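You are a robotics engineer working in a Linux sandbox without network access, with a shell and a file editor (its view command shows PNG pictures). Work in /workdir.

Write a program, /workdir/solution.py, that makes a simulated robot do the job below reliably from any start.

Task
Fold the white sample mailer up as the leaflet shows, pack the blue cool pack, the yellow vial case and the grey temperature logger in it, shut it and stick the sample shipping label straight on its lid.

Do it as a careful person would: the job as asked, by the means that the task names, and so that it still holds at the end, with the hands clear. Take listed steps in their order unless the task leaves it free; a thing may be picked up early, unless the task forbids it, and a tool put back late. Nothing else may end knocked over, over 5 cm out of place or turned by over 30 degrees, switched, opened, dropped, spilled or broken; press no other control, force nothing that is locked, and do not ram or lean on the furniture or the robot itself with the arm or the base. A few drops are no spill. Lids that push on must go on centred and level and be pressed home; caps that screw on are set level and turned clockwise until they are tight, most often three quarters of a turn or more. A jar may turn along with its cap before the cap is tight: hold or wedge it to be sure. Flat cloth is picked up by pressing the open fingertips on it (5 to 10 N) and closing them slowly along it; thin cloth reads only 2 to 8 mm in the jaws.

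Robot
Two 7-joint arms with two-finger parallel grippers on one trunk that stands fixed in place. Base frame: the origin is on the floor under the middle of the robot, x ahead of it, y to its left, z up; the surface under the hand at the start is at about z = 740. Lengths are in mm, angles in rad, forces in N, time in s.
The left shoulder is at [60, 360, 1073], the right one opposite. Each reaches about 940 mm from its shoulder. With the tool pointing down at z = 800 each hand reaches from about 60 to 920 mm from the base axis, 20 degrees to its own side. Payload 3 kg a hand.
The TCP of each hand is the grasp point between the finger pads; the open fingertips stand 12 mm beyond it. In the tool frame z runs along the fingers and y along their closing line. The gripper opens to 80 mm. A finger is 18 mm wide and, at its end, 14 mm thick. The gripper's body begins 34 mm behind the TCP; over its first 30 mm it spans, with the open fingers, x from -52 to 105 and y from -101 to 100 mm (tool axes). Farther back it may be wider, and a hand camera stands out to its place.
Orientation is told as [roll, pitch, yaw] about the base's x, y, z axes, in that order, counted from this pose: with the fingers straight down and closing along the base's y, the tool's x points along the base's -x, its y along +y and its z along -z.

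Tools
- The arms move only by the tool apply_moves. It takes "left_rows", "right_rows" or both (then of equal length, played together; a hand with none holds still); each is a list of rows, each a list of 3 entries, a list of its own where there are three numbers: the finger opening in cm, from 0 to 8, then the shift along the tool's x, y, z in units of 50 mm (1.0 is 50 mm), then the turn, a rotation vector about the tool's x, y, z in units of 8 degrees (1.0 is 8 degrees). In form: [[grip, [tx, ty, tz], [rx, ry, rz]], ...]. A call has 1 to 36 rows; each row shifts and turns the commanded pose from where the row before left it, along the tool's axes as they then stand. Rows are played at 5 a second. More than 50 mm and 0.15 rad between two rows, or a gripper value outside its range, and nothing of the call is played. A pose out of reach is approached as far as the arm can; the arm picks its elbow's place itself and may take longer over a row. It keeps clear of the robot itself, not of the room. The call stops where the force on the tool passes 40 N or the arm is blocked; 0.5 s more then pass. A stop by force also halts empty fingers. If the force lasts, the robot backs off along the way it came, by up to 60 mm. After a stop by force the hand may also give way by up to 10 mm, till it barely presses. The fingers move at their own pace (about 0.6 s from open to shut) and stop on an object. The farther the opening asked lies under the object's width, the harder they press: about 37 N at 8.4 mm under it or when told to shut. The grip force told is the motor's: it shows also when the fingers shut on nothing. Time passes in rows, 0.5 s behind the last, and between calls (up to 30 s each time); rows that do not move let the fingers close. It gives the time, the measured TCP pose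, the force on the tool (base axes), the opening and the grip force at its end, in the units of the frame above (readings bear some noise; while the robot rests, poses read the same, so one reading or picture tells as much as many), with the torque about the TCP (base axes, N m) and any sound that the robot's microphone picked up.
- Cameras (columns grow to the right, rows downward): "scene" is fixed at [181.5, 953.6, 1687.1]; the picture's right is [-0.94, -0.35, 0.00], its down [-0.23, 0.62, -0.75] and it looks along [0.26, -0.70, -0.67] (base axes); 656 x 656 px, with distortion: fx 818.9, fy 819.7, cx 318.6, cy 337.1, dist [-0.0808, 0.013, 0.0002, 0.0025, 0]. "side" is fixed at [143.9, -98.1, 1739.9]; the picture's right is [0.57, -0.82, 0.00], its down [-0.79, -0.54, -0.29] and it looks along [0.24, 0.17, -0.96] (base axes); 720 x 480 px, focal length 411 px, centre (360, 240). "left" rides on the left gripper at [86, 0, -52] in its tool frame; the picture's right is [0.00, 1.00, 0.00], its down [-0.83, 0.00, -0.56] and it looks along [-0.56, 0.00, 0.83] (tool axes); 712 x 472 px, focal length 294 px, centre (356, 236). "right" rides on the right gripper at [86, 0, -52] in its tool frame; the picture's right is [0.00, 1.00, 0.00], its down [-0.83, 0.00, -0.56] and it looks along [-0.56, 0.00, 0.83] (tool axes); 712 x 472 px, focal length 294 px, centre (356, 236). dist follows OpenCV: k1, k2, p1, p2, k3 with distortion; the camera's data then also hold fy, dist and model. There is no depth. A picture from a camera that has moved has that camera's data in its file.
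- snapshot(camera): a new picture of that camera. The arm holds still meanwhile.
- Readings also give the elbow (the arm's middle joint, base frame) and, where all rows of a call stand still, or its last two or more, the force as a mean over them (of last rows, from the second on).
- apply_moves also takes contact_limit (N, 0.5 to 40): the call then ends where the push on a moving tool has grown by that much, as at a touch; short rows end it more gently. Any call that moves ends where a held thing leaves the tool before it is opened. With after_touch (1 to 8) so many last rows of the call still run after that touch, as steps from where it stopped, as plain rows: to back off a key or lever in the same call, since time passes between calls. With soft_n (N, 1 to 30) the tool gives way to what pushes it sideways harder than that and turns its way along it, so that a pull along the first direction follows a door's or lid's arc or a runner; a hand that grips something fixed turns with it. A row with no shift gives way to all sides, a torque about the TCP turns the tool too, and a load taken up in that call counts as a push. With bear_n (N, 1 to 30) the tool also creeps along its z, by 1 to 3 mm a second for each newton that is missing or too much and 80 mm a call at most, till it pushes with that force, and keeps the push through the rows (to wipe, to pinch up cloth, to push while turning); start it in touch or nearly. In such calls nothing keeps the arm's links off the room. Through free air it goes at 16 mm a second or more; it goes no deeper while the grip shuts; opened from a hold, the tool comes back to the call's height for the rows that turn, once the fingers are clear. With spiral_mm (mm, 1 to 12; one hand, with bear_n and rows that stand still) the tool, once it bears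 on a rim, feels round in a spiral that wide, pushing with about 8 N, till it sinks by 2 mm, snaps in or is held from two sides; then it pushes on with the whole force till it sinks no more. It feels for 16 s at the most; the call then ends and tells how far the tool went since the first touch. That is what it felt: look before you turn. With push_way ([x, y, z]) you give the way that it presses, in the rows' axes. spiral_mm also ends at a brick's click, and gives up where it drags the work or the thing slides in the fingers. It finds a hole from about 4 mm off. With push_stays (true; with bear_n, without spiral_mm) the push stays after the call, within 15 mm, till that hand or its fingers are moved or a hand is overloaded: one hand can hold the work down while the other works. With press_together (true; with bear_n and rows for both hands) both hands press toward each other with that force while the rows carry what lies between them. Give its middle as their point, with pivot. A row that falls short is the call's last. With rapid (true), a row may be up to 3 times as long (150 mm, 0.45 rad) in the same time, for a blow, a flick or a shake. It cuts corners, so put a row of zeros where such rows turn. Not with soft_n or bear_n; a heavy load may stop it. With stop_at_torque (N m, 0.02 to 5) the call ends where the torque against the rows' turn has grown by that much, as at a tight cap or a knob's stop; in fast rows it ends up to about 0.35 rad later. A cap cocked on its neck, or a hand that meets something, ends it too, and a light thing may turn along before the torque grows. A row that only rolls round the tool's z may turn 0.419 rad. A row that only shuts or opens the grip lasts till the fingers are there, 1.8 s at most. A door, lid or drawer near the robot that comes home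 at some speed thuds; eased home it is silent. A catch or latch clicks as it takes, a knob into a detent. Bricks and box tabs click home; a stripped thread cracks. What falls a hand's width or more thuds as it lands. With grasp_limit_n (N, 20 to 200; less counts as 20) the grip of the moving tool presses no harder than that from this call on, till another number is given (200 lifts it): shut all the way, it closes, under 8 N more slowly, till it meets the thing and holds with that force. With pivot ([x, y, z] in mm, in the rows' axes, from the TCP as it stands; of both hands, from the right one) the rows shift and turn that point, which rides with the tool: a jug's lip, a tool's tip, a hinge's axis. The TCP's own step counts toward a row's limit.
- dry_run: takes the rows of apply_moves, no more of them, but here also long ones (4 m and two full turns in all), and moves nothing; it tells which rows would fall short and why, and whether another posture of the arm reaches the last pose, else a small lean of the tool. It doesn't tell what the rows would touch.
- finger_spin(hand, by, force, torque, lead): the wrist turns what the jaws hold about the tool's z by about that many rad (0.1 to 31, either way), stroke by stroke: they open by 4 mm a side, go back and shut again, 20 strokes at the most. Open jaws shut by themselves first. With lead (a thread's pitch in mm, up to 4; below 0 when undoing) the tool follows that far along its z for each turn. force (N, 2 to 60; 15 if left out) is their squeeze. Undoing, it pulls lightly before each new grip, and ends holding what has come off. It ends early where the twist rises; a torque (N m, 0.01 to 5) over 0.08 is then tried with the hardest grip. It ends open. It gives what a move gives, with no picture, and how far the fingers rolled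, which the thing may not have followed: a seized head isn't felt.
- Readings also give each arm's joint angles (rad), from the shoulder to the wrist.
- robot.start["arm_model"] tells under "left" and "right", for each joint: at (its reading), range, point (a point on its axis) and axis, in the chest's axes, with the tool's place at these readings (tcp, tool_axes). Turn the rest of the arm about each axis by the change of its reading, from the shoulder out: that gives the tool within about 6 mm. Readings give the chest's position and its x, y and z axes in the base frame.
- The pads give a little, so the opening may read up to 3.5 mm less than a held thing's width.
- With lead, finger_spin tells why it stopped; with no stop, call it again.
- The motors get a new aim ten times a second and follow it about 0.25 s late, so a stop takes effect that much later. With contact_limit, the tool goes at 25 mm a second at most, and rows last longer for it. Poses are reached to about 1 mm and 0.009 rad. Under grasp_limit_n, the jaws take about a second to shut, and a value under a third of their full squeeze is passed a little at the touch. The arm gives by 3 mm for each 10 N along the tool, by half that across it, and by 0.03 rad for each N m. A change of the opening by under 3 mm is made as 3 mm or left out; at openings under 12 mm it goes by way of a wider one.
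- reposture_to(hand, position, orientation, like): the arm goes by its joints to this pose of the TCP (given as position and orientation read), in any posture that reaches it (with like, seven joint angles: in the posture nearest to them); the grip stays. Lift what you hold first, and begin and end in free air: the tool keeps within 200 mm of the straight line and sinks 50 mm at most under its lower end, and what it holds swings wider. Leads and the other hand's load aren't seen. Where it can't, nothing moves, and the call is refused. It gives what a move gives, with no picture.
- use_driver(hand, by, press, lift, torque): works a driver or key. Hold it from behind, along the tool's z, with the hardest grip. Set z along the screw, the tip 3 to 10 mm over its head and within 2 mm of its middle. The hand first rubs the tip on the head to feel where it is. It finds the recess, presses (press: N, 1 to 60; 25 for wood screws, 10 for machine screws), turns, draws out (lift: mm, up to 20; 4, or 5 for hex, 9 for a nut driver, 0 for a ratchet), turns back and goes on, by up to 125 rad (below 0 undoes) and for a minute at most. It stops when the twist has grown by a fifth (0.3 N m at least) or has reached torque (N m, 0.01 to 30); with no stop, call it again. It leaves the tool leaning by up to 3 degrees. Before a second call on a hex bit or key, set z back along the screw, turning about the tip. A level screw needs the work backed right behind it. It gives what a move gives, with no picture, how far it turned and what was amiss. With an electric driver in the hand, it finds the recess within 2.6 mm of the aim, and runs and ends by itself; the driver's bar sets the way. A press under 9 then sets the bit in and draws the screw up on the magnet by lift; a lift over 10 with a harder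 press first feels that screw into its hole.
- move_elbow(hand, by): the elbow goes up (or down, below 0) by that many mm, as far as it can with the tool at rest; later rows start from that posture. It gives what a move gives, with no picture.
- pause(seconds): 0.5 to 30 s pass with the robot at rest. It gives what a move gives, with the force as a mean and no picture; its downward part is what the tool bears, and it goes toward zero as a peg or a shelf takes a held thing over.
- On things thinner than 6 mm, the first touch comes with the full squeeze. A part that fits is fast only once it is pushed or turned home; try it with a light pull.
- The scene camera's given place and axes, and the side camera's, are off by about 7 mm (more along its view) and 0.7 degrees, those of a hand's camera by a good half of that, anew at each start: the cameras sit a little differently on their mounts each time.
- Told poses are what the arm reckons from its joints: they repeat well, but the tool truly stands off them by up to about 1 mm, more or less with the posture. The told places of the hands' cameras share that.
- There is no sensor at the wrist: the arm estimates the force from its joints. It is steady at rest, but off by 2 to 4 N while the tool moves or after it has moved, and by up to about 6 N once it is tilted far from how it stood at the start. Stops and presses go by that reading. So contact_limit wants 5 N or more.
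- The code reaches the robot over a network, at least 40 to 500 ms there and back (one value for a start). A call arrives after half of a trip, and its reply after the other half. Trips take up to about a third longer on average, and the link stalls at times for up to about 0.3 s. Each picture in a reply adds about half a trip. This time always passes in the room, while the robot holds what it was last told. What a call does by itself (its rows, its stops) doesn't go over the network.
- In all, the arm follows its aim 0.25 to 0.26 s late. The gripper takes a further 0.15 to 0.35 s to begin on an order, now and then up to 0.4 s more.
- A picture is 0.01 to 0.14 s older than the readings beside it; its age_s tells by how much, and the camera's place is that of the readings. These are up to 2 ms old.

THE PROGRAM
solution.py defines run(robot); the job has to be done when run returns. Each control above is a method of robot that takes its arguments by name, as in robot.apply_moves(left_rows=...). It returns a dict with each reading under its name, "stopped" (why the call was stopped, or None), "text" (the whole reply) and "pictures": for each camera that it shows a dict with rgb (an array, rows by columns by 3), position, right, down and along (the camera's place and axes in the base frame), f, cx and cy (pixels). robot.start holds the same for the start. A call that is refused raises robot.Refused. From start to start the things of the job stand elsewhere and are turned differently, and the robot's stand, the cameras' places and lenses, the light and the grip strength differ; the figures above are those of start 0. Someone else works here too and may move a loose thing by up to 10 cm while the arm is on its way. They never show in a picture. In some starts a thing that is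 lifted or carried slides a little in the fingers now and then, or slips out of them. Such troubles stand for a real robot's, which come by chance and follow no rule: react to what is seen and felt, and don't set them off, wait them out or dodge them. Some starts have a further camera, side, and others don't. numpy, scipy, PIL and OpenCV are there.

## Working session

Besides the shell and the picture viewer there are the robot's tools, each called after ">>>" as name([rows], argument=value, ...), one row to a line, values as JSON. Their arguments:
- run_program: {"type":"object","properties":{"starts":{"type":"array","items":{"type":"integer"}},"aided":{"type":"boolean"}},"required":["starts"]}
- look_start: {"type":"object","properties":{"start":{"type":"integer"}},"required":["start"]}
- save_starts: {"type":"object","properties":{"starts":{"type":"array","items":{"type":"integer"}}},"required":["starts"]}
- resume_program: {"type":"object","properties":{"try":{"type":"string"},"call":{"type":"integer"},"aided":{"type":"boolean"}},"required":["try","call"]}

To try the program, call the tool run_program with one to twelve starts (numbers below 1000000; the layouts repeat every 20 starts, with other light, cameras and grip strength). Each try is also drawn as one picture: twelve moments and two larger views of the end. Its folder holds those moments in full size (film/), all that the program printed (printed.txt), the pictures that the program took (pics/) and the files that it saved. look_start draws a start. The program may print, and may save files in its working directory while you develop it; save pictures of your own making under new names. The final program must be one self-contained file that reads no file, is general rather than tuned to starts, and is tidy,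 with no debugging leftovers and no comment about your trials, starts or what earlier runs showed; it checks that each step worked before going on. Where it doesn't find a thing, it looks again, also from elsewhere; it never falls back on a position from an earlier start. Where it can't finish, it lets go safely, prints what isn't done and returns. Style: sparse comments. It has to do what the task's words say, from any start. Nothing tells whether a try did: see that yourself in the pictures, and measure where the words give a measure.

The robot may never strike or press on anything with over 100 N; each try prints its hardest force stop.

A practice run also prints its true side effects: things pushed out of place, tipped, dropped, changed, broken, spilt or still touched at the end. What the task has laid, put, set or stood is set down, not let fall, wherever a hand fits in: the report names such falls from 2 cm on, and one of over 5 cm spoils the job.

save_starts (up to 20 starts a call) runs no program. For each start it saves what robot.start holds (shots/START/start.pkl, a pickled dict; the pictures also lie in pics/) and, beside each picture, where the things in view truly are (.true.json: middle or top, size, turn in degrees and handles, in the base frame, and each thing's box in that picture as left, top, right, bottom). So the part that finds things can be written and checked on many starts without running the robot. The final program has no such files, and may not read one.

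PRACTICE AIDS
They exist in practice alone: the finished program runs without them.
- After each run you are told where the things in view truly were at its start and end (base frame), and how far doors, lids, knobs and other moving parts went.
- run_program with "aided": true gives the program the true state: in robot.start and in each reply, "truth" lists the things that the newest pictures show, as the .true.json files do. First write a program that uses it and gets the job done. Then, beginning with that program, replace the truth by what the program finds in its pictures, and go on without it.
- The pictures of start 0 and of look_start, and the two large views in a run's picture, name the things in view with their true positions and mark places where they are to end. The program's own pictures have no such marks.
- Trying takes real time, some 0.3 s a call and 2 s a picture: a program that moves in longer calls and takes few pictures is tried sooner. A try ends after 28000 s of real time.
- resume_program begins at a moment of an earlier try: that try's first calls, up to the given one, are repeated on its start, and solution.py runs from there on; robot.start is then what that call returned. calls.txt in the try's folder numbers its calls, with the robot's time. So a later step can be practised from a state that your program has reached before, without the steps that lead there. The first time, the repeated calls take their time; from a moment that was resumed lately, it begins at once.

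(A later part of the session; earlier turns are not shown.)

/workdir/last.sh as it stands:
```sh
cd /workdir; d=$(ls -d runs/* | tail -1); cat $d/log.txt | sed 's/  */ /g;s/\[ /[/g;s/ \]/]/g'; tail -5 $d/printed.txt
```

```bash
cd /workdir; ./last.sh | sed 's/l\[[^r]*g60//'
```

```text
[5 t=58 hold]  | box [0. 0. 1.] y0.0 t0 fw=32
[8 t=63]  r[-0.4 284.8 12.6] e[-0.4 1.3 1.8] F[3 2 -1] g0 | box [0. 0. 1.] y0.0 t0 fw=32
[9 t=64]  r[0.1 284.5 12.7] e[0.1 4.5 3.4] F[1 10 0] g0 | box [0. 0. 1.] y0.0 t0 fw=32
[10 t=66 (9, 40, 8)]  r[0.7 279. 43.6] e[0.7 1.2 1.8] F[3 -2 0] g0 | box [0. 0. 1.] y0.0 t0 fw=32
[11 t=70 3s]  r[0.7 279. 43.6] e[0.7 1.2 1.8] F[3 -2 0] g0 | box [0. 0. 1.] y0.0 t0 fw=32
[12 t=71 rest]  r[0.7 294.6 44.3] e[0.7 0.6 2.] F[0 1 1] g0 | box [0. 0. 1.] y0.0 t0 fw=32
[15 t=76]  r[0.6 284.7 12.2] e[0.6 1.2 1.4] F[4 3 3] g0 | box [0. 0. 1.] y0.0 t0 fw=32
[16 t=78]  r[0.8 284.2 12.3] e[0.8 4.2 3.] F[2 11 2] g0 | box [0. 0. 1.] y0.0 t0 fw=32
[17 t=81 (9, 15, 8)]  r[0.6 278.8 42.5] e[0.6 0.9 0.7] F[1 1 0] g0 | box [0. 0. 1.] y0.0 t0 fw=32
[18 t=85 3s]  r[0.6 278.8 42.5] e[0.6 0.9 0.7] F[1 1 0] g0 | box [0. 0. 1.] y0.0 t0 fw=32
[19 t=86 rest]  r[0.3 295.1 43.] e[0.3 1.1 0.7] F[2 -1 -1] g0 | box [0. 0. 1.] y0.0 t0 fw=32
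[22 t=94]  r[5.7 290.1 14.9] e[0.5 1.6 1.4] F[1 1 -1] g0 | box [0. 0. 1.] y0.0 t0 fw=32
[23 t=95]  r[6. 288.7 15.] e[0.8 3.7 3.] F[0 7 1] g0 | box [0. 0. 1.] y0.0 t0 fw=32
[24 t=98 (14, 15, 8)]  r[6.6 286. 46.3] e[1.4 3.1 1.9] F[2 5 -2] g0 | box [0. 0. 1.] y0.0 t0 bw=5 fw=32 l=5
[25 t=102 3s]  r[6.6 286. 46.3] e[1.4 3.1 1.9] F[2 5 -2] g0 | box [0. 0. 1.] y0.0 t0 bw=5 fw=32 l=5
[26 t=103 rest]  r[6.3 299.9 46.5] e[1.1 0.9 1.5] F[3 0 1] g0 | box [0. 0. 1.] y0.0 t0 fw=32
[29 t=110]  r[4.8 284.7 16.4] e[0.5 1.2 1.6] F[2 2 0] g0 | box [0. 0. 1.] y0.0 t0 fw=32
[30 t=112]  r[4.8 284.2 16.4] e[0.6 4.2 3.1] F[0 9 1] g0 | box [0. 0. 1.] y0.0 t0 fw=32
[31 t=115 (9, 15, 8)]  r[5.3 281.3 47.6] e[1.1 3.4 1.8] F[2 4 0] g0 | box [0. 0. 1.] y0.0 t0 bw=5 fw=32 l=5
[32 t=118 3s]  r[5.3 281.3 47.6] e[1.1 3.4 1.8] F[2 4 0] g0 | box [0. 0. 1.] y0.0 t0 bw=5 fw=32 l=5
[33 t=119 rest]  r[4.7 295.4 47.3] e[0.5 1.4 1.] F[3 -1 1] g0 | box [0. 0. 1.] y0.0 t0 fw=32
[36 t=124]  r[0.6 286.1 12.4] e[0.6 2.6 1.6] F[3 4 1] g0 | box [0. 0. 1.] y0.0 t0 fw=32
[37 t=126]  r[0.7 284.6 12.4] e[0.7 4.6 3.1] F[0 13 1] g0 | box [0. 0. 1.] y0.0 t0 fw=32
[38 t=128 (9, 60, 14)]  r[1. 275.1 65.2] e[1. 1.6 0.9] F[2 2 -1] g0 | box [0. 0. 1.] y0.0 t0 fw=32 tf=1
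[39 t=131 3s]  r[1. 275.1 65.2] e[1. 1.6 0.9] F[2 2 -1] g0 | box [0. 0. 1.] y0.0 t0 fw=32 tf=1
[40 t=132 rest]  r[0.2 294.8 43.4] e[0.2 0.8 1.1] F[4 1 2] g0 | box [0. 0. 1.] y0.0 t0 fw=32 tf=1
[43 t=137]  r[0.3 285.4 12.3] e[0.3 1.9 1.5] F[3 4 0] g0 | box [1. 0.1 1.] y0.0 t0 fw=32 tf=1
[44 t=139]  r[0.4 284.6 12.4] e[0.4 4.6 3.1] F[1 12 -1] g0 | box [1. 0.1 1.] y0.0 t0 fw=32 tf=1
[45 t=141 (9, 60, 20)]  r[0.8 267.6 87.2] e[0.8 0.8 1.] F[0 1 -1] g0 | box [0. 0. 1.] y0.0 t0 fw=32 tf=1
[46 t=145 3s]  r[0.8 267.6 87.2] e[0.8 0.8 1.] F[0 1 -1] g0 | box [0. 0. 1.] y0.0 t0 fw=32 tf=1
[47 t=146 rest]  r[0.8 294.6 43.4] e[0.8 0.6 1.1] F[2 2 0] g0 | box [0. 0. 1.] y0.0 t0 fw=32 tf=1
```

```bash
cd /workdir; ls; cat src/core.py; cat src/dev.py; cat mk.sh last.sh
```

```text
__pycache__
e1.py
e2.py
e3.py
e4.py
f1.py
f2.py
f3.py
geo.py
ik.py
last.sh
lay.py
lib0.py
mk.sh
mont.py
pics
rect.py
runs
shots
solution.py
src
start0
summ.py
v
import numpy as np
import cv2
from scipy.spatial.transform import Rotation

HANDS = ('left', 'right')
X, Y, Z = np.eye(3)
DOWN = np.diag([-1.0, 1.0, -1.0])
TABLE = 740.0
TIP = 12.3


class Trouble(Exception):
    pass


def vec(*a):
    return np.array(a, float)


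def unit(v):
    return np.asarray(v, float) / np.linalg.norm(v)


def rot(axis, deg):
    return Rotation.from_rotvec(unit(axis) * np.radians(deg)).as_matrix()


def sin(deg):
    return np.sin(np.radians(deg))


def cos(deg):
    return np.cos(np.radians(deg))


def wrap(deg, period=360):
    return (deg + period / 2) % period - period / 2


def tool(heading, lean=0, toward=0):
    """Fingers down, the camera toward `heading`, the wrist leaning by `lean` toward `toward`."""
    return rot([-sin(toward), cos(toward), 0], lean) @ rot(Z, heading - 180) @ DOWN


def split(R, hand):
    """A tool orientation as lean vector and heading, the heading kept inside the wrist's range."""
    up = -R[:, 2]
    axis = np.cross(Z, up)
    lean = axis * np.arctan2(np.linalg.norm(axis), up[2]) / max(np.linalg.norm(axis), 1e-9)
    x = Rotation.from_rotvec(-lean).apply(R[:, 0])
    middle = 105 if hand == 'left' else 255
    return np.append(lean, middle + wrap(np.degrees(np.arctan2(x[1], x[0])) - middle))


def join(s):
    return Rotation.from_rotvec(s[:3]).as_matrix() @ tool(s[3])


def at(point, R, grip, x=0, y=0):
    """The pose that puts the spot (x, y) of the fingertips' end face on `point`."""
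    return vec(*point) - R @ vec(x, y, TIP), R, grip


def foot(point, R, grip):
    """The pose with the fingertips' middle over `point` and their lowest corner at its height."""
    drop = 9 * abs(R[2, 0]) + (grip / 2 + 14) * abs(R[2, 1])
    return at(vec(*point) + drop * Z, R, grip)


class Arms:
    """Moves the hands through poses given in a work frame on the table."""

    def __init__(self, robot):
        self.robot = robot
        self.read = robot.start
        self.origin, self.axes = vec(0, 0, TABLE), np.eye(3)
        self.aim = {h: self.measured(h) for h in HANDS}
        self.grip = {h: self.read[h + '_opening'] for h in HANDS}

    def measured(self, hand):
        R = Rotation.from_euler('xyz', self.read[hand + '_orientation']).as_matrix() @ DOWN
        return vec(*self.read[hand + '_position']), R

    def sync(self, hand):
        self.aim[hand] = self.measured(hand)

    def frame(self, x, y, yaw):
        self.origin, self.axes = vec(x, y, TABLE), rot(Z, yaw)

    def local(self, p):
        return (np.asarray(p) - self.origin) @ self.axes

    def pose(self, hand, shift=(0, 0, 0), grip=None):
        p, R = self.aim[hand]
        return self.local(p) + shift, self.axes.T @ R, self.grip[hand] if grip is None else grip

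    def place(self, hand):
        return self.local(self.read[hand + '_position'])

    def force(self, hand):
        return self.axes.T @ self.read[hand + '_force']

    def steps(self, paths, speed, turn):
        last = {h: self.aim[h] for h in paths}
        out = {h: [] for h in paths}
        for k in range(max(map(len, paths.values()))):
            legs, n = {}, 1
            for h, path in paths.items():
                p, R, grip = path[min(k, len(path) - 1)]
                p, R = self.origin + self.axes @ p, self.axes @ R
                a, b = split(last[h][1], h), split(R, h)
                if abs(wrap(b[3] - a[3])) < 15:
                    b[3] = a[3] + wrap(b[3] - a[3])
                angle = np.degrees(np.linalg.norm(b[:3] - a[:3])) + abs(b[3] - a[3])
                n = max(n, int(np.ceil(5 * max(np.linalg.norm(p - last[h][0]) / speed, angle / turn) - 0.02)))
                legs[h] = last[h][0], p, a, b, grip
                last[h] = p, R
            for h, (p0, p, a, b, grip) in legs.items():
                out[h] += [(p0 + (p - p0) * t, join(a + (b - a) * t), grip) for t in np.arange(1, n + 1) / n]
        return out

    def go(self, paths, speed=200, turn=40, wait=0, lead=0, **options):
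        """Plays each hand's poses in step and returns why that stopped early, if it did."""
        paths = {h: [p] if isinstance(p, tuple) else p for h, p in paths.items()}
        steps = self.steps(paths, speed, turn)
        for h, s in steps.items():
            steps[h] = [(*self.aim[h], s[0][2])] * lead + s + s[-1:] * wait
        for first in range(0, len(steps[h]), 36):
            rows = {}
            for h in paths:
                rows[h + '_rows'] = []
                for q, Q, grip in steps[h][first:first + 36]:
                    p, R = self.aim[h]
                    twist = Rotation.from_matrix(R.T @ Q).as_rotvec() / np.radians(8)
                    rows[h + '_rows'].append([float(np.clip(grip / 10, 0, 8)), list(R.T @ (q - p) / 50), list(twist)])
                    self.aim[h], self.grip[h] = (q, Q), grip
            self.read = self.robot.apply_moves(**rows, **options)
            why = self.read['stopped'] or ('out of reach' if 'out of reach' in self.read['text'] else None)
            if why or 'bear_n' in options:
                for h in HANDS:
                    if h in paths or f'({h} hand)' in self.read['text']:
                        self.sync(h)
            if why:
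                return why

    def bear(self, hand, way, newtons, path=None, **options):
        way = self.pose(hand)[1].T @ unit(way)
        return self.go({hand: path or self.pose(hand)}, bear_n=newtons, push_way=list(way), **options)


# ---- development only ----
import time as _time, pickle as _pickle
np.set_printoptions(precision=1, suppress=True, linewidth=200)
_log = open('log.txt', 'w')
_print = print
def print(*a):
    _log.write(' '.join(str(x) for x in a) + '\n'); _log.flush()
class Spy:
    def __init__(s, robot):
        s.r = robot; s.start = robot.start; s.Refused = robot.Refused; s.T = {}; s.n = 0; s.upd(s.start); s.last = s.start; s.hands = HANDS
    def upd(s, st):
        s.fresh = set()
        for t in st.get('truth', []):
            n = t['name'].replace('white sample mailer ', ''); s.T[n] = t; s.fresh.add(n)
    def __getattr__(s, name):
        def call(**kw):
            st = getattr(s.r, name)(**kw); s.n += 1; s.upd(st)
            if 'clock' in st: s.last = st
            if name == 'apply_moves': s.hands = [h for h in HANDS if h + '_rows' in kw]
            if name != 'snapshot':
                txt = [l for l in st['text'].split('\n') if l and not l.startswith(('clock', 'left_', 'right_', 'chest', 'left joints allow', 'right joints allow', 'stops so far'))]
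                if txt: print('  !', s.n, ' / '.join(t.replace('(the readings are from after the stop); the commanded pose is now the measured one', '').replace('out of reach, approached as far as the arm can', 'OOR')[:230] for t in txt))
            return st
        return call
def show(b, tag='', only=None):
    s = b.robot
    o = f"[{s.n} t={s.last['clock']:.0f} {tag}]"
    for h in HANDS:
        if h in s.hands or np.linalg.norm(b.force(h)) > 6:
            o += f" {h[0]}{b.place(h)} e{b.place(h) - b.pose(h)[0]} F{b.force(h).round().astype(int)} g{b.read[h + '_opening']:.0f}"
    m = s.T.get('white sample mailer')
    if m: o += f" | box {b.local(m['centre'])} y{wrap(m['yaw'] - np.degrees(np.arctan2(b.axes[1, 0], b.axes[0, 0]))):.1f} t{m['tilt']} "
    ab = lambda n: ''.join(w[0] for w in n.split())
    o += ' '.join(f"{ab(n)}={t['now']:.0f}" for n, t in sorted(s.T.items()) if 'now' in t and n in s.fresh and abs(t['now']) > 0.9 and (not only or ab(n) in only.split()))
    print(o)
def true_frame(b, cam=None):
    if cam: b.robot.snapshot(camera=cam)
    m = b.robot.T['white sample mailer']; b.frame(*m['centre'][:2], m['yaw'])
def ang(b, n): return b.robot.T[n]['now']
cd /workdir; cat src/core.py "$@" > solution.py; python3 -m py_compile solution.py
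cd /workdir; d=$(ls -d runs/* | tail -1); cat $d/log.txt | sed 's/  */ /g;s/\[ /[/g;s/ \]/]/g'; tail -5 $d/printed.txt
```

```bash
cd /workdir; cat f1.py; cat f3.py; cat ik.py; cat lay.py; ls runs; ls shots/0 shots/0/pics
```

```text
SIDE={'right':1,'left':-1}
def other(h): return 'left' if h=='right' else 'right'
def stool(h,heading,lean=0,toward=0):
    return tool(heading,lean,toward) if h=='right' else tool(180-heading,lean,180-toward)
def hold(b,h,q,R,g,n=22,high=90):
    b.go({h:[foot((*q,high),R,g),foot((*q,7),R,g)]})
    b.go({h:foot((*q,2),R,g)},6)
    b.go({h:foot((*q,3-n/2.3),R,g)},10);show(b,'hold')
def unhold(b,h,z=110):
    p=b.pose(h)[0][2]
    b.go({h:b.pose(h,(0,0,14))},20);b.go({h:b.pose(h,(0,0,z-p-14))})
def park(b,h):
    b.go({h:at((SIDE[h]*260,-40,200),tool(-90),b.grip[h])})
def front_lift(b):
    RL=tool(0,45,180);R=tool(180,45,0)
    P=lambda v,z:foot((12,v-14,z),R,0)
    b.go({'left':at((-40,30,120),RL,80),'right':at((60,-140,120),R,0)})
    hold(b,'left',(-5,30),RL,80,22)
    b.go({'right':[P(-120,100),P(-120,6)]});true_frame(b,'right')
    arc=lambda a0,A:[b.pose('right',(0,57*(cos(a0)-cos(a)),57*(sin(a)-sin(a0)))) for a in A]
    b.go({'right':[P(-118,0.3),P(-112,0.3)]},6);show(b)
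    b.bear('right',Y,10,arc(0,(5,12,20)),speed=8,lead=8,wait=8);show(b)
    b.go({'right':b.pose('right',(0,-14,0))},30);b.sync('right')
    b.go({'right':P(-114,3)},40);show(b);true_frame(b)
    b.go({'right':[P(-116,0.5),P(-112,0.5)]},6)
    b.bear('right',Y,8,arc(5,(12,20,30)),speed=10,lead=6);show(b)
    b.bear('right',Y,5.5,arc(30,(40,50,60,66)),speed=14,wait=0);show(b)
    b.robot.pause(seconds=5);show(b)
    b.go({'right':b.pose('right',(0,-45,-15))},50);b.sync('right');show(b,'rest')
    b.go({'right':P(-135,120)})
    unhold(b,'left');park(b,'right')
def lid_lift(b):
    R=tool(-90);P=lambda v,z:at((0,v,z),R,0,x=9)
    RL=tool(180,22,180)
    b.go({'left':at((0,-10,120),RL,60),'right':P(280,120)});true_frame(b,'left')
    hold(b,'left',(0,-10),RL,60)
    b.go({'right':P(280,6)});b.go({'right':[P(280,0.3),P(274.5,0.3)]},6);show(b)
    arc=lambda a0,A:[b.pose('right',(0,219*(cos(a)-cos(a0)),219*(sin(a)-sin(a0)))) for a in A]
    b.bear('right',-Y,5,arc(0,(3,8,14,20)),speed=20,lead=6,wait=8);show(b)
    b.go({'right':arc(20,(14,8))+[b.pose('right',(0,24,-60))]},60);b.sync('right');b.go({'right':P(280,3)},60);show(b,'rest');true_frame(b)
    a0=ang(b,'back wall')
    E=lambda a,push,low:P(56.5+219*cos(a)-push,max(0.3,219*sin(a)-low))
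    b.go({'right':[P(56.5+219*cos(a0)-2,3)]},12);show(b)
    low=219*sin(a0)-3
    for a in (10,20,30,40,50):
        b.go({'right':[E(a-4,2.5,low),E(a,2.5,low)]},50);show(b,a)
    b.go({'right':[E(a,0,low+3) for a in (40,30,20,15)]+[P(285,50)]},100);show(b,'rest')
    b.go({'right':P(285,200)});unhold(b,'left')
def run(robot):
    b=Arms(Spy(robot));true_frame(b)
    front_lift(b);lid_lift(b)
    true_frame(b,'left');show(b)

SIDE={'right':1,'left':-1}
def other(h): return 'left' if h=='right' else 'right'
def stool(h,heading,lean=0,toward=0):
    return tool(heading,lean,toward) if h=='right' else tool(180-heading,lean,180-toward)
def hold(b,h,q,R,g,n=22,high=90):
    b.go({h:[foot((*q,high),R,g),foot((*q,7),R,g)]})
    b.go({h:foot((*q,2),R,g)},6)
    b.go({h:foot((*q,3-n/2.3),R,g)},10);show(b,'hold')
def unhold(b,h,z=110):
    p=b.pose(h)[0][2]
    b.go({h:b.pose(h,(0,0,14))},20);b.go({h:b.pose(h,(0,0,z-p-14))})
def park(b,h):
    b.go({h:at((SIDE[h]*260,-40,200),tool(-90),b.grip[h])})
def front_lift(b):
    RL=tool(0,45,180);R=tool(180,45,0)
    P=lambda v,z:foot((12,v-14,z),R,0)
    b.go({'left':at((-40,30,120),RL,80),'right':at((60,-140,120),R,0)})
    hold(b,'left',(-5,30),RL,80,22)
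    b.go({'right':[P(-120,100),P(-120,6)]});true_frame(b,'right')
    arc=lambda a0,A:[b.pose('right',(0,57*(cos(a0)-cos(a)),57*(sin(a)-sin(a0)))) for a in A]
    b.go({'right':[P(-118,0.3),P(-112,0.3)]},6);show(b)
    b.bear('right',Y,10,arc(0,(5,12,20)),speed=8,lead=8,wait=8);show(b)
    b.go({'right':b.pose('right',(0,-14,0))},30);b.sync('right')
    b.go({'right':P(-114,3)},40);show(b);true_frame(b)
    b.go({'right':[P(-116,0.5),P(-112,0.5)]},6)
    b.bear('right',Y,8,arc(5,(12,20,30)),speed=10,lead=6);show(b)
    b.bear('right',Y,5.5,arc(30,(40,50,60,66)),speed=14,wait=0);show(b)
    b.robot.pause(seconds=5);show(b)
    b.go({'right':b.pose('right',(0,-45,-15))},50);b.sync('right');show(b,'rest')
    b.go({'right':P(-135,120)})
    unhold(b,'left');park(b,'right')
def run(robot):
    b=Arms(Spy(robot));true_frame(b)
    R=tool(-90);RL=tool(180,22,180)
    b.go({'left':at((0,-10,120),RL,60),'right':at((0,280,120),R,0)});true_frame(b,'left')
    hold(b,'left',(0,-10),RL,60)
    for R,off,push,sp,top in ((tool(-90),9,3.5,40,8),(tool(-90),9,3.5,15,8),(tool(0,25,0),14,3.5,15,8),(tool(-90,20,0),9,3.5,15,8),(tool(-90),9,3.5,60,14),(tool(-90),9,3.5,60,20)):
        P=lambda v,z:foot((0,v+off,z),R,0)
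        b.go({'right':[P(281,40),P(281,6)]});true_frame(b);e=56.5+219*cos(b.robot.T['back wall']['now'])
        b.go({'right':P(e+4,-3)},6);b.go({'right':P(e-1,-1.5)},6);show(b)
        v=b.place('right')[1]-off
        b.go({'right':P(e-1-push,-3)},6);show(b)
        b.go({'right':[P(56.5+219*cos(a)-1-push,219*sin(a)-1) for a in np.linspace(0,top,4)[1:]]},sp);show(b,(off,sp,top))
        b.robot.pause(seconds=3);show(b,'3s')
        b.go({'right':P(285,30)},60);show(b,'rest')
import pickle,sys
exec(open('src/core.py').read())
np.set_printoptions(precision=2,suppress=True,linewidth=200)
S=pickle.load(open('shots/3/start.pkl','rb'));M=S['arm_model'];C=vec(0,0,1073)
def fk(h,q):
    m=M[h];R=np.eye(3);t=np.zeros(3);J=[]
    for i in range(7):
        a=R@m['axis'][i];p=R@m['point'][i]+t;J.append((a,p))
        Q=Rotation.from_rotvec(a*(q[i]-m['at'][i])).as_matrix();R=Q@R;t=Q@(t-p)+p
    return R@m['tcp']+t+C,R@np.array(m['tool_axes']).T,J
def ik(h,p,R,q):
    q=np.array(q,float);rg=np.array(M[h]['range'])
    for it in range(30):
        P,Q,J=fk(h,q);e=np.r_[(p-P)/300,Rotation.from_matrix(R@Q.T).as_rotvec()]
        Jm=np.array([np.r_[np.cross(a,P-C-o)/300,a] for a,o in J]).T
        q+=np.linalg.pinv(Jm,1e-3)@e
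        if np.linalg.norm(e)<1e-5: break
    return q
def reach(h,p,R):
    q=M[h]['at'];p0,R0,_=fk(h,q);a,b=split(R0,h),split(R,h)
    for t in np.linspace(0,1,25): q=ik(h,p0+(p-p0)*t,join(a+(b-a)*t),q)
    rg=np.array(M[h]['range']);return q,np.minimum(q-rg[:,0],rg[:,1]-q)
if __name__=='__main__':
    print(M['right']['range'],M['right']['axis'][6],M['right']['at'])
    F=rot(Z,-90)
    for x in (430,600):
      for hd,l,tw in ((0,45,180),(0,60,180),(180,25,180),(90,25,90),(-90,0,0),(-90,30,-90),(90,0,0),(90,50,-90),(-90,50,90),(-90,45,180),(90,45,180)):
        q,m=reach('left',vec(x,30,770),F@tool(hd,l,tw));print(x,(hd,l,tw),q,'margin',m.min().round(2),m.argmin()+1)
import json,glob,pickle,numpy as np,cv2
def truth(s):
    T={}
    for f in glob.glob(f'shots/{s}/pics/*.true.json'):
        for t in json.load(open(f))['things']: T[t['name']]=t
    return T
OUT=[(-142,-113),(142,-113),(142,-58),(216,-53),(216,53),(142,58),(142,113),(82,114),(131,165),(131,200),(82,220),(77,275),(-77,275),(-82,220),(-131,200),(-131,165),(-82,114),(-142,113),(-142,58),(-216,53),(-216,-53),(-142,-58)]
if __name__=='__main__':
    tiles=[]
    for s in range(20):
        T=truth(s);im=np.full((300,380,3),255,np.uint8);k=1/3.2
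        px=lambda P:np.stack([190-P[:,1]*k,300-(P[:,0]-150)*k],1).astype(np.int32)
        def poly(t,P,col):
            a=np.radians(t['yaw']);R=np.array([[np.cos(a),-np.sin(a)],[np.sin(a),np.cos(a)]])
            cv2.polylines(im,[px(np.array(P)@R.T+t.get('centre',t.get('top'))[:2])],True,col,1)
        for x in range(200,1100,100): cv2.line(im,(0,int(300-(x-150)*k)),(380,int(300-(x-150)*k)),(235,235,235) if x!=500 else (200,255,200))
        cv2.line(im,(190,0),(190,300),(200,255,200))
        for n,t in T.items():
            if n=='white sample mailer': poly(t,OUT,(0,0,0))
            elif 'pivot' not in t and 'size' in t and 'yaw' in t:
                w,h=t['size'][:2];poly(t,[(-w/2,-h/2),(w/2,-h/2),(w/2,h/2),(-w/2,h/2)],(255,0,0) if 'blue' in n else (0,180,220) if 'yellow' in n else (0,0,255) if 'label' in n else (90,90,90))
        cv2.putText(im,str(s),(5,20),0,0.6,(0,0,0),2);cv2.rectangle(im,(0,0),(379,299),(0,0,0));tiles.append(im)
    cv2.imwrite('v/lay.png',np.vstack([np.hstack(tiles[i*4:i*4+4]) for i in range(5)]))
    s=pickle.load(open('shots/3/start.pkl','rb'));print(s['arm_model']['left']);print(s['arm_model'].keys());print(s['text'][:1500])
002_start7
003_start7
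004_start17
005_start17
006_start17
007_start17
008_start17
009_start17
010_start17
011_start17
012_start17
013_start17
014_start11
015_start15
016_start15
017_start15
018_start15
019_start15
020_start15
021_start15
022_start11
023_start11
024_start11
025_start11
shots/0:
pics
start.pkl

shots/0/pics:
000_left.json
000_left.png
000_left.true.json
000_right.json
000_right.png
000_right.true.json
000_scene.json
000_scene.png
000_scene.true.json
000_side.json
000_side.png
000_side.true.json
```

View /workdir/v/lay.png

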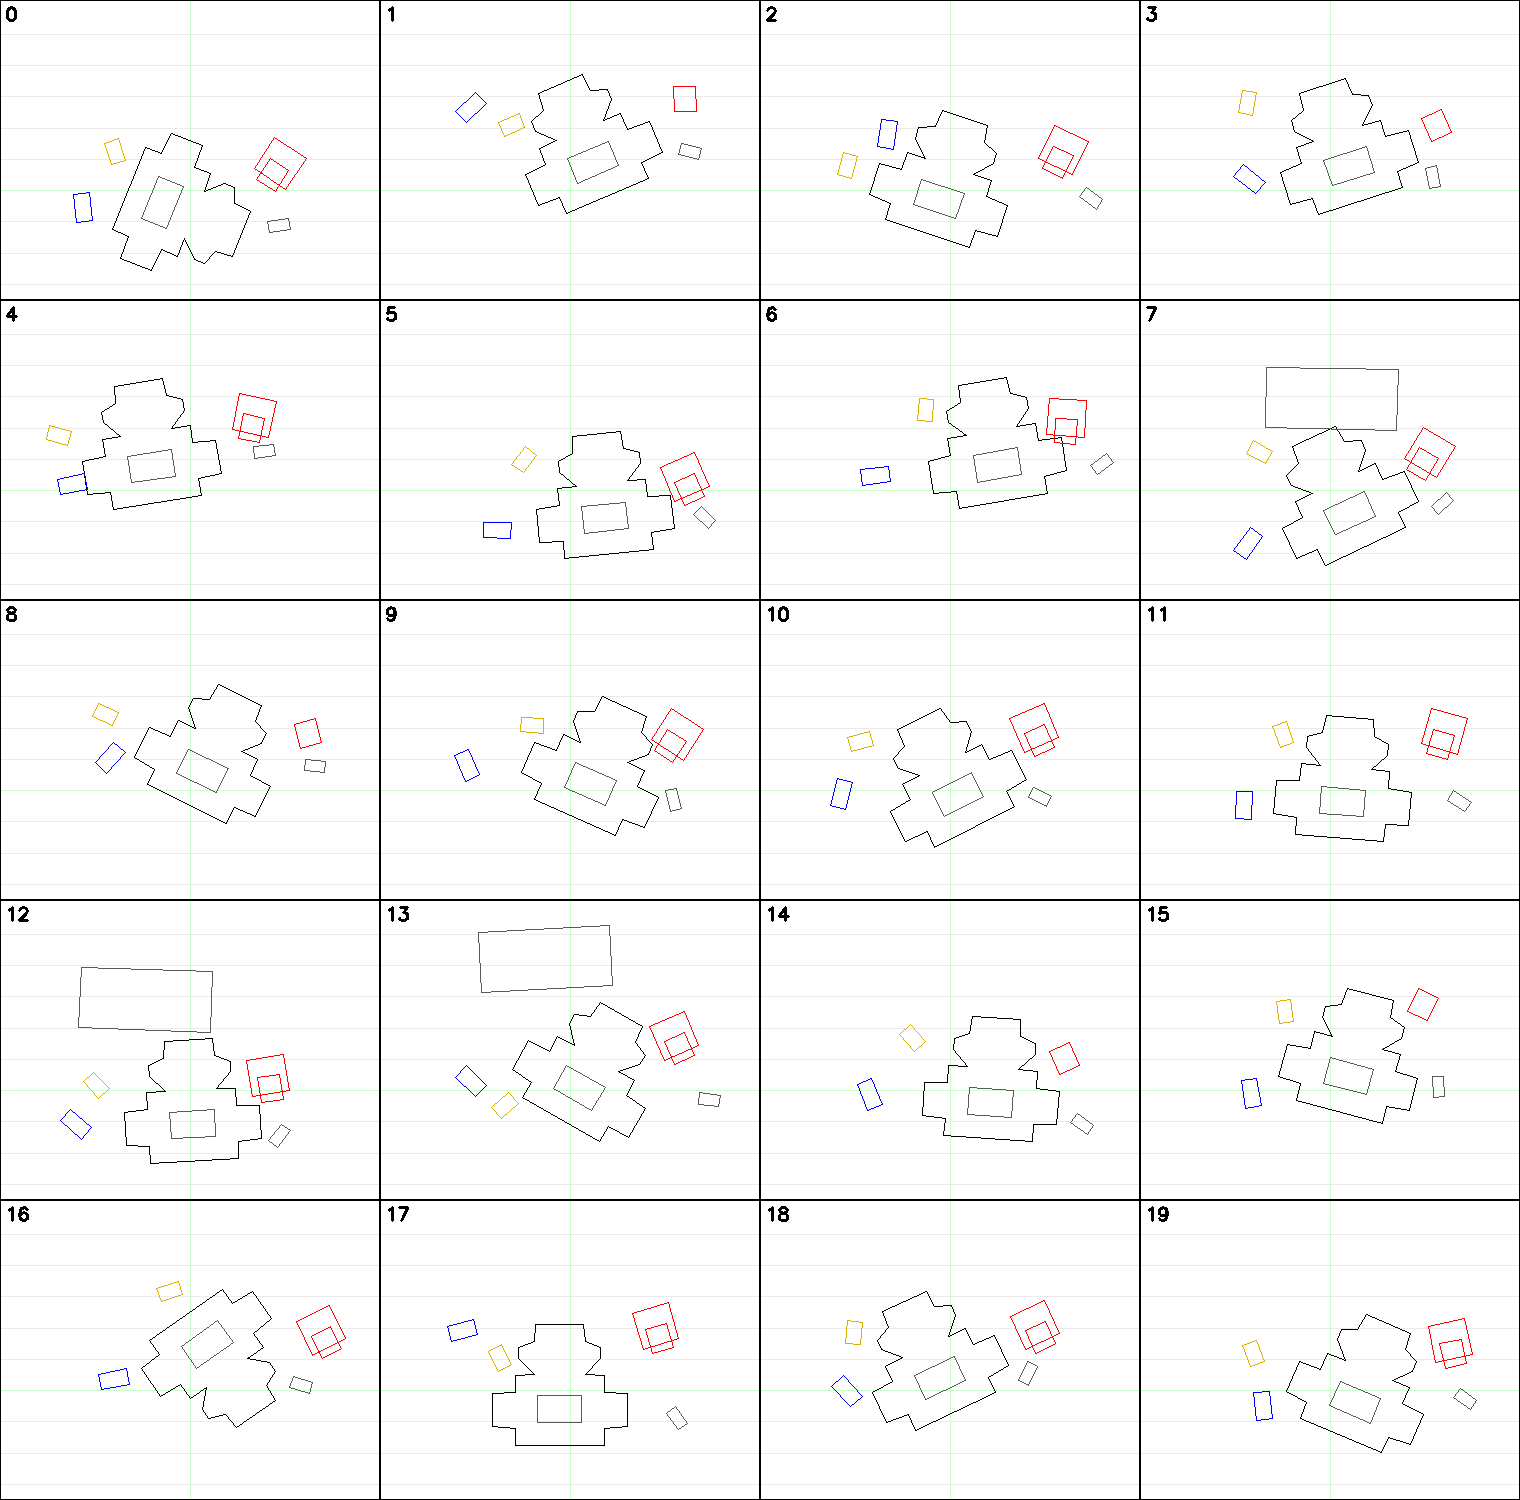

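```bash
cd /workdir; ls v; ls runs/025_start11 runs/025_start11/film runs/022_start11; cat runs/022_start11/log.txt | cut -c1-220 | head -50; cat shots/11/pics/000_scene.true.json | head -c 3000
```

```text
a.png
b.png
lay.png
runs/022_start11:
calls.txt
film
film.png
log.txt
pics
printed.txt
solution.py

runs/025_start11:
calls.txt
film
film.png
log.txt
pics
printed.txt
solution.py

runs/025_start11/film:
00_44s.png
01_53s.png
02_64s.png
03_70s.png
04_81s.png
05_86s.png
06_98s.png
07_106s.png
08_121s.png
09_128s.png
10_145s.png
11_146s.png
[4 t=9 hold] l[-13.7  29.5  17.1] e[-0.  -0.5  8.6] F[-1 -6 23] g80 | box [0. 0. 1.] y0.0 t0 
[7 t=14 ] l[-13.7  29.5  17.1] e[-0.  -0.5  8.6] F[-1 -6 23] g80 r[  20.8 -127.8   15.1] e[ 0.1 -1.8 -0.3] F[ 5 -1  2] g0 | box [0. 0. 1.] y0.0 t0 
[8 t=20 ] l[-14.6  33.3  17.2] e[-0.9  3.3  8.7] F[ 0  5 20] g80 r[  21.1 -117.8   33.9] e[0. 0. 0.] F[  5 -10  -2] g0 | box [-0.3  4.   1. ] y1.0 t0 fw=19
[10 t=22 ] l[-14.6  33.3  17.2] e[-0.9  3.3  8.7] F[ 0  5 21] g80 r[  20.5 -128.6   17.6] e[-0.2 -0.6 -0.5] F[4 2 2] g0 | box [-0.3  4.   1. ] y1.0 t0 fw=4
[12 t=29 ] l[-13.7  29.5  17.2] e[-0.8  3.3  8.7] F[ 0  5 20] g80 r[  20.5 -119.3   38.2] e[0. 0. 0.] F[ 3 -6 -3] g0 | box [0. 0. 1.] y0.0 t0 fw=28
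[13 t=33 ] l[-13.7  29.5  17.2] e[-0.8  3.3  8.7] F[ 0  5 21] g80 r[ 20.7 -99.5  61.3] e[0. 0. 0.] F[ 3 -4 -2] g0 | box [0. 0. 1.] y0.0 t0 fw=59
[14 t=38 ] l[-13.7  29.5  17.2] e[-0.8  3.3  8.7] F[ 0  5 21] g80 r[ 20.7 -99.5  61.3] e[0. 0. 0.] F[ 3 -4 -2] g0 | box [0. 0. 1.] y0.0 t0 fw=60
[15 t=40 rest] l[-13.7  29.5  17.2] e[-0.8  3.3  8.7] F[ 0  5 20] g80 r[  21.1 -143.    46.5] e[0. 0. 0.] F[4 1 0] g0 | box [0. 0. 1.] y0.0 t0 fw=32
[24 t=58 hold] l[ -5.  -10.4  17. ] e[-0.4 -0.4  8.8] F[-2 -6 23] g60 | box [0. 0. 1.] y0.0 t0 fw=32
[26 t=62 ] l[ -5.  -10.4  17. ] e[-0.4 -0.4  8.8] F[-2 -6 23] g60 r[ -1.4 285.   12.3] e[-1.4  1.5 -0.3] F[3 3 3] g0 | box [0. 0. 1.] y0.0 t0 fw=32
[27 t=69 ] l[ -4.9 -10.3  17. ] e[-0.3 -0.3  8.8] F[-2 -6 23] g60 r[ -1.9 255.8  87.1] e[0. 0. 0.] F[3 2 0] g0 | box [0. 0. 1.] y0.0 t0 fw=32
[29 t=72 rest] l[ -4.9 -10.3  17. ] e[-0.3 -0.3  8.8] F[-3 -6 23] g60 r[ -0.  288.7  14.9] e[-0.  -0.3 -0.4] F[2 1 2] g0 | box [0. 0. 1.] y0.0 t0 fw=32
[30 t=73 ] l[ -4.9 -10.3  17. ] e[-0.3 -0.3  8.8] F[-2 -5 22] g60 r[  0.5 282.3  15.2] e[ 0.5 -0.2 -0.1] F[2 1 0] g0 | box [0. 0. 1.] y0.0 t0 fw=32
[31 t=75 10] l[ -4.9 -10.3  17. ] e[-0.3 -0.3  8.8] F[-2 -5 22] g60 r[ -0.3 277.7  53. ] e[-0.3 -1.  -0.3] F[ 1  0 -2] g0 | box [0. 0. 1.] y0.0 t0 fw=32
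[32 t=76 20] l[ -4.9 -10.2  17. ] e[-0.3 -0.2  8.8] F[-2 -6 23] g60 r[  0.2 267.9  89.9] e[ 0.2 -0.9 -0.3] F[2 2 0] g0 | box [0. 0. 1.] y0.0 t0 fw=32
[33 t=78 30] l[ -4.9 -10.2  17. ] e[-0.3 -0.2  8.8] F[-2 -5 22] g60 r[  0.5 252.  124.3] e[ 0.5 -0.7 -0.5] F[3 1 0] g0 | box [0. 0. 1.] y0.0 t0 fw=32
[34 t=80 40] l[ -4.9 -10.2  17. ] e[-0.3 -0.2  8.8] F[-2 -5 22] g60 r[  0.3 230.  154.6] e[ 0.3 -0.8 -1.5] F[2 0 0] g0 | box [0. 0. 1.] y0.0 t0 fw=32
[35 t=81 50] l[ -4.9 -10.2  17. ] e[-0.3 -0.2  8.8] F[-2 -5 22] g60 r[  0.  203.  181.6] e[ 0.  -0.8 -1.5] F[0 4 0] g0 | box [0. 0. 1.] y0.0 t0 fw=32
[36 t=84 rest] l[ -4.9 -10.2  17. ] e[-0.3 -0.2  8.8] F[-2 -5 22] g60 r[  0.3 292.6  61.4] e[ 0.3 -1.4 -0.9] F[ 3 -1  0] g0 | box [0. 0. 1.] y0.0 t0 fw=32
[40 t=88 ] l[ -5.2 -11.4 109.8] e[-0.6 -1.4 -0.2] F[2 2 0] g60 | box [0. 0. 2.] y0.0 t0 fw=32
{"time_s": 0.0, "things": [{"name": "white sample mailer", "centre": [461.0, -40.0, 741.0], "size": [186.0, 113.0, 3.0], "yaw": -95.0, "tilt": 0, "foot_top_z": [740.0, 743.0], "box": [245, 310, 337, 394]}, {"name": "blue cool pack", "centre": [453.0, 276.0, 748.0], "size": [89.0, 50.0, 17.0], "yaw": -2.0, "tilt": 0, "foot_top_z": [740.0, 757.0], "box": [211, 232, 258, 259]}, {"name": "white sample mailer inside", "top": [465.0, -40.0, 743.0], "size": [142.0, 86.0], "yaw": -95.0}, {"name": "yellow vial case", "centre": [680.0, 150.0, 749.0], "size": [72.0, 46.0, 18.0], "yaw": -160.0, "tilt": 0, "foot_top_z": [740.0, 758.0], "box": [344, 242, 388, 273]}, {"name": "grey temperature logger", "centre": [466.0, -414.0, 748.0], "size": [66.0, 36.0, 16.0], "yaw": 57.0, "tilt": 0, "foot_top_z": [740.0, 756.0], "box": [360, 496, 393, 542]}, {"name": "sample shipping label", "centre": [649.0, -354.0, 815.0], "size": [70.0, 80.0, 0.0], "yaw": -106.0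, "tilt": 0, "foot_top_z": [814.0, 816.0], "box": [448, 403, 514, 443]}, {"name": "white sample mailer left back ear", "centre": [553.0, 68.0, 741.0], "handles": [[551.0, 88.0, 741.0]], "moves": "turns", "axis": [1.0, -0.08, 0.0], "pivot": [554.0, 43.0, 741.0], "now": 0.0, "shut_open": [90.0, 0.0], "box": [303, 289, 337, 311]}, {"name": "white sample mailer left lid wing", "centre": [639.0, 50.0, 741.0], "handles": [[652.0, 69.0, 741.0]], "moves": "turns", "axis": [1.0, -0.08, 0.0], "pivot": [634.0, 29.0, 741.0], "now": 0.0, "shut_open": [90.0, 0.0], "box": [341, 283, 394, 307]}, {"name": "white sample mailer left inner wall", "centre": [475.0, 146.0, 741.0], "handles": [[477.0, 167.0, 741.0]], "moves": "turns", "axis": [1.0, -0.08, 0.0], "pivot": [473.0, 118.0, 741.0], "now": 0.0, "shut_open": [90.0, 0.0], "box": [236, 270, 297, 298]}, {"name": "white sample mailer left wall top", "centre": [473.0, 115.0, 741.0], "moves": "turns", "axis": [1.0, -0.08, 0.0], "pivot": [472.0, 111.0, 741.0], "now": 0.0, "shut_open": [90.0, 0.0], "box": [240, 288, 298, 300]}, {"name": "white sample mailer left outer wall", "centre": [470.0, 82.0, 741.0], "moves": "turns", "axis": [1.0, -0.08, 0.0], "pivot": [468.0, 53.0, 741.0], "now": -0.0, "shut_open": [90.0, 0.0], "box": [238, 290, 307, 320]}, {"name": "label feeder", "centre": [690.0, -366.0, 777.0], "size": [120.0, 118.0, 75.0], "yaw": -106.0, "tilt": 0, "foot_top_z": [740.0, 815.0], "box": [463, 391, 560, 487]}, {"name": "white sample mailer right inner wall", "centre": [446.0, -226.0, 741.0], "handles": [[444.0, -247.0, 741.0]], "moves": "turns", "axis": [-1.0, 0.08, 0.0], "pivot": [448.0, -197.0, 741.0], "now": 0.0, "shut_open": [90.0, 0.0], "box": [279, 409, 354, 450]}, {"name": "white sample mailer right wall top", "centre": [448.0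, -194.0, 741.0], "moves": "turns", "axis": [-1.0, 0.08, 0.0], "pivot": [449.0, -191.0, 741.0], "now": 0.0, "shut_open": [90.0, 0.0], "box": [278, 406, 346, 423]}, {"name": "white sample mailer right back ear", "centre": [535.0, -161.0, 741.0], "h
```

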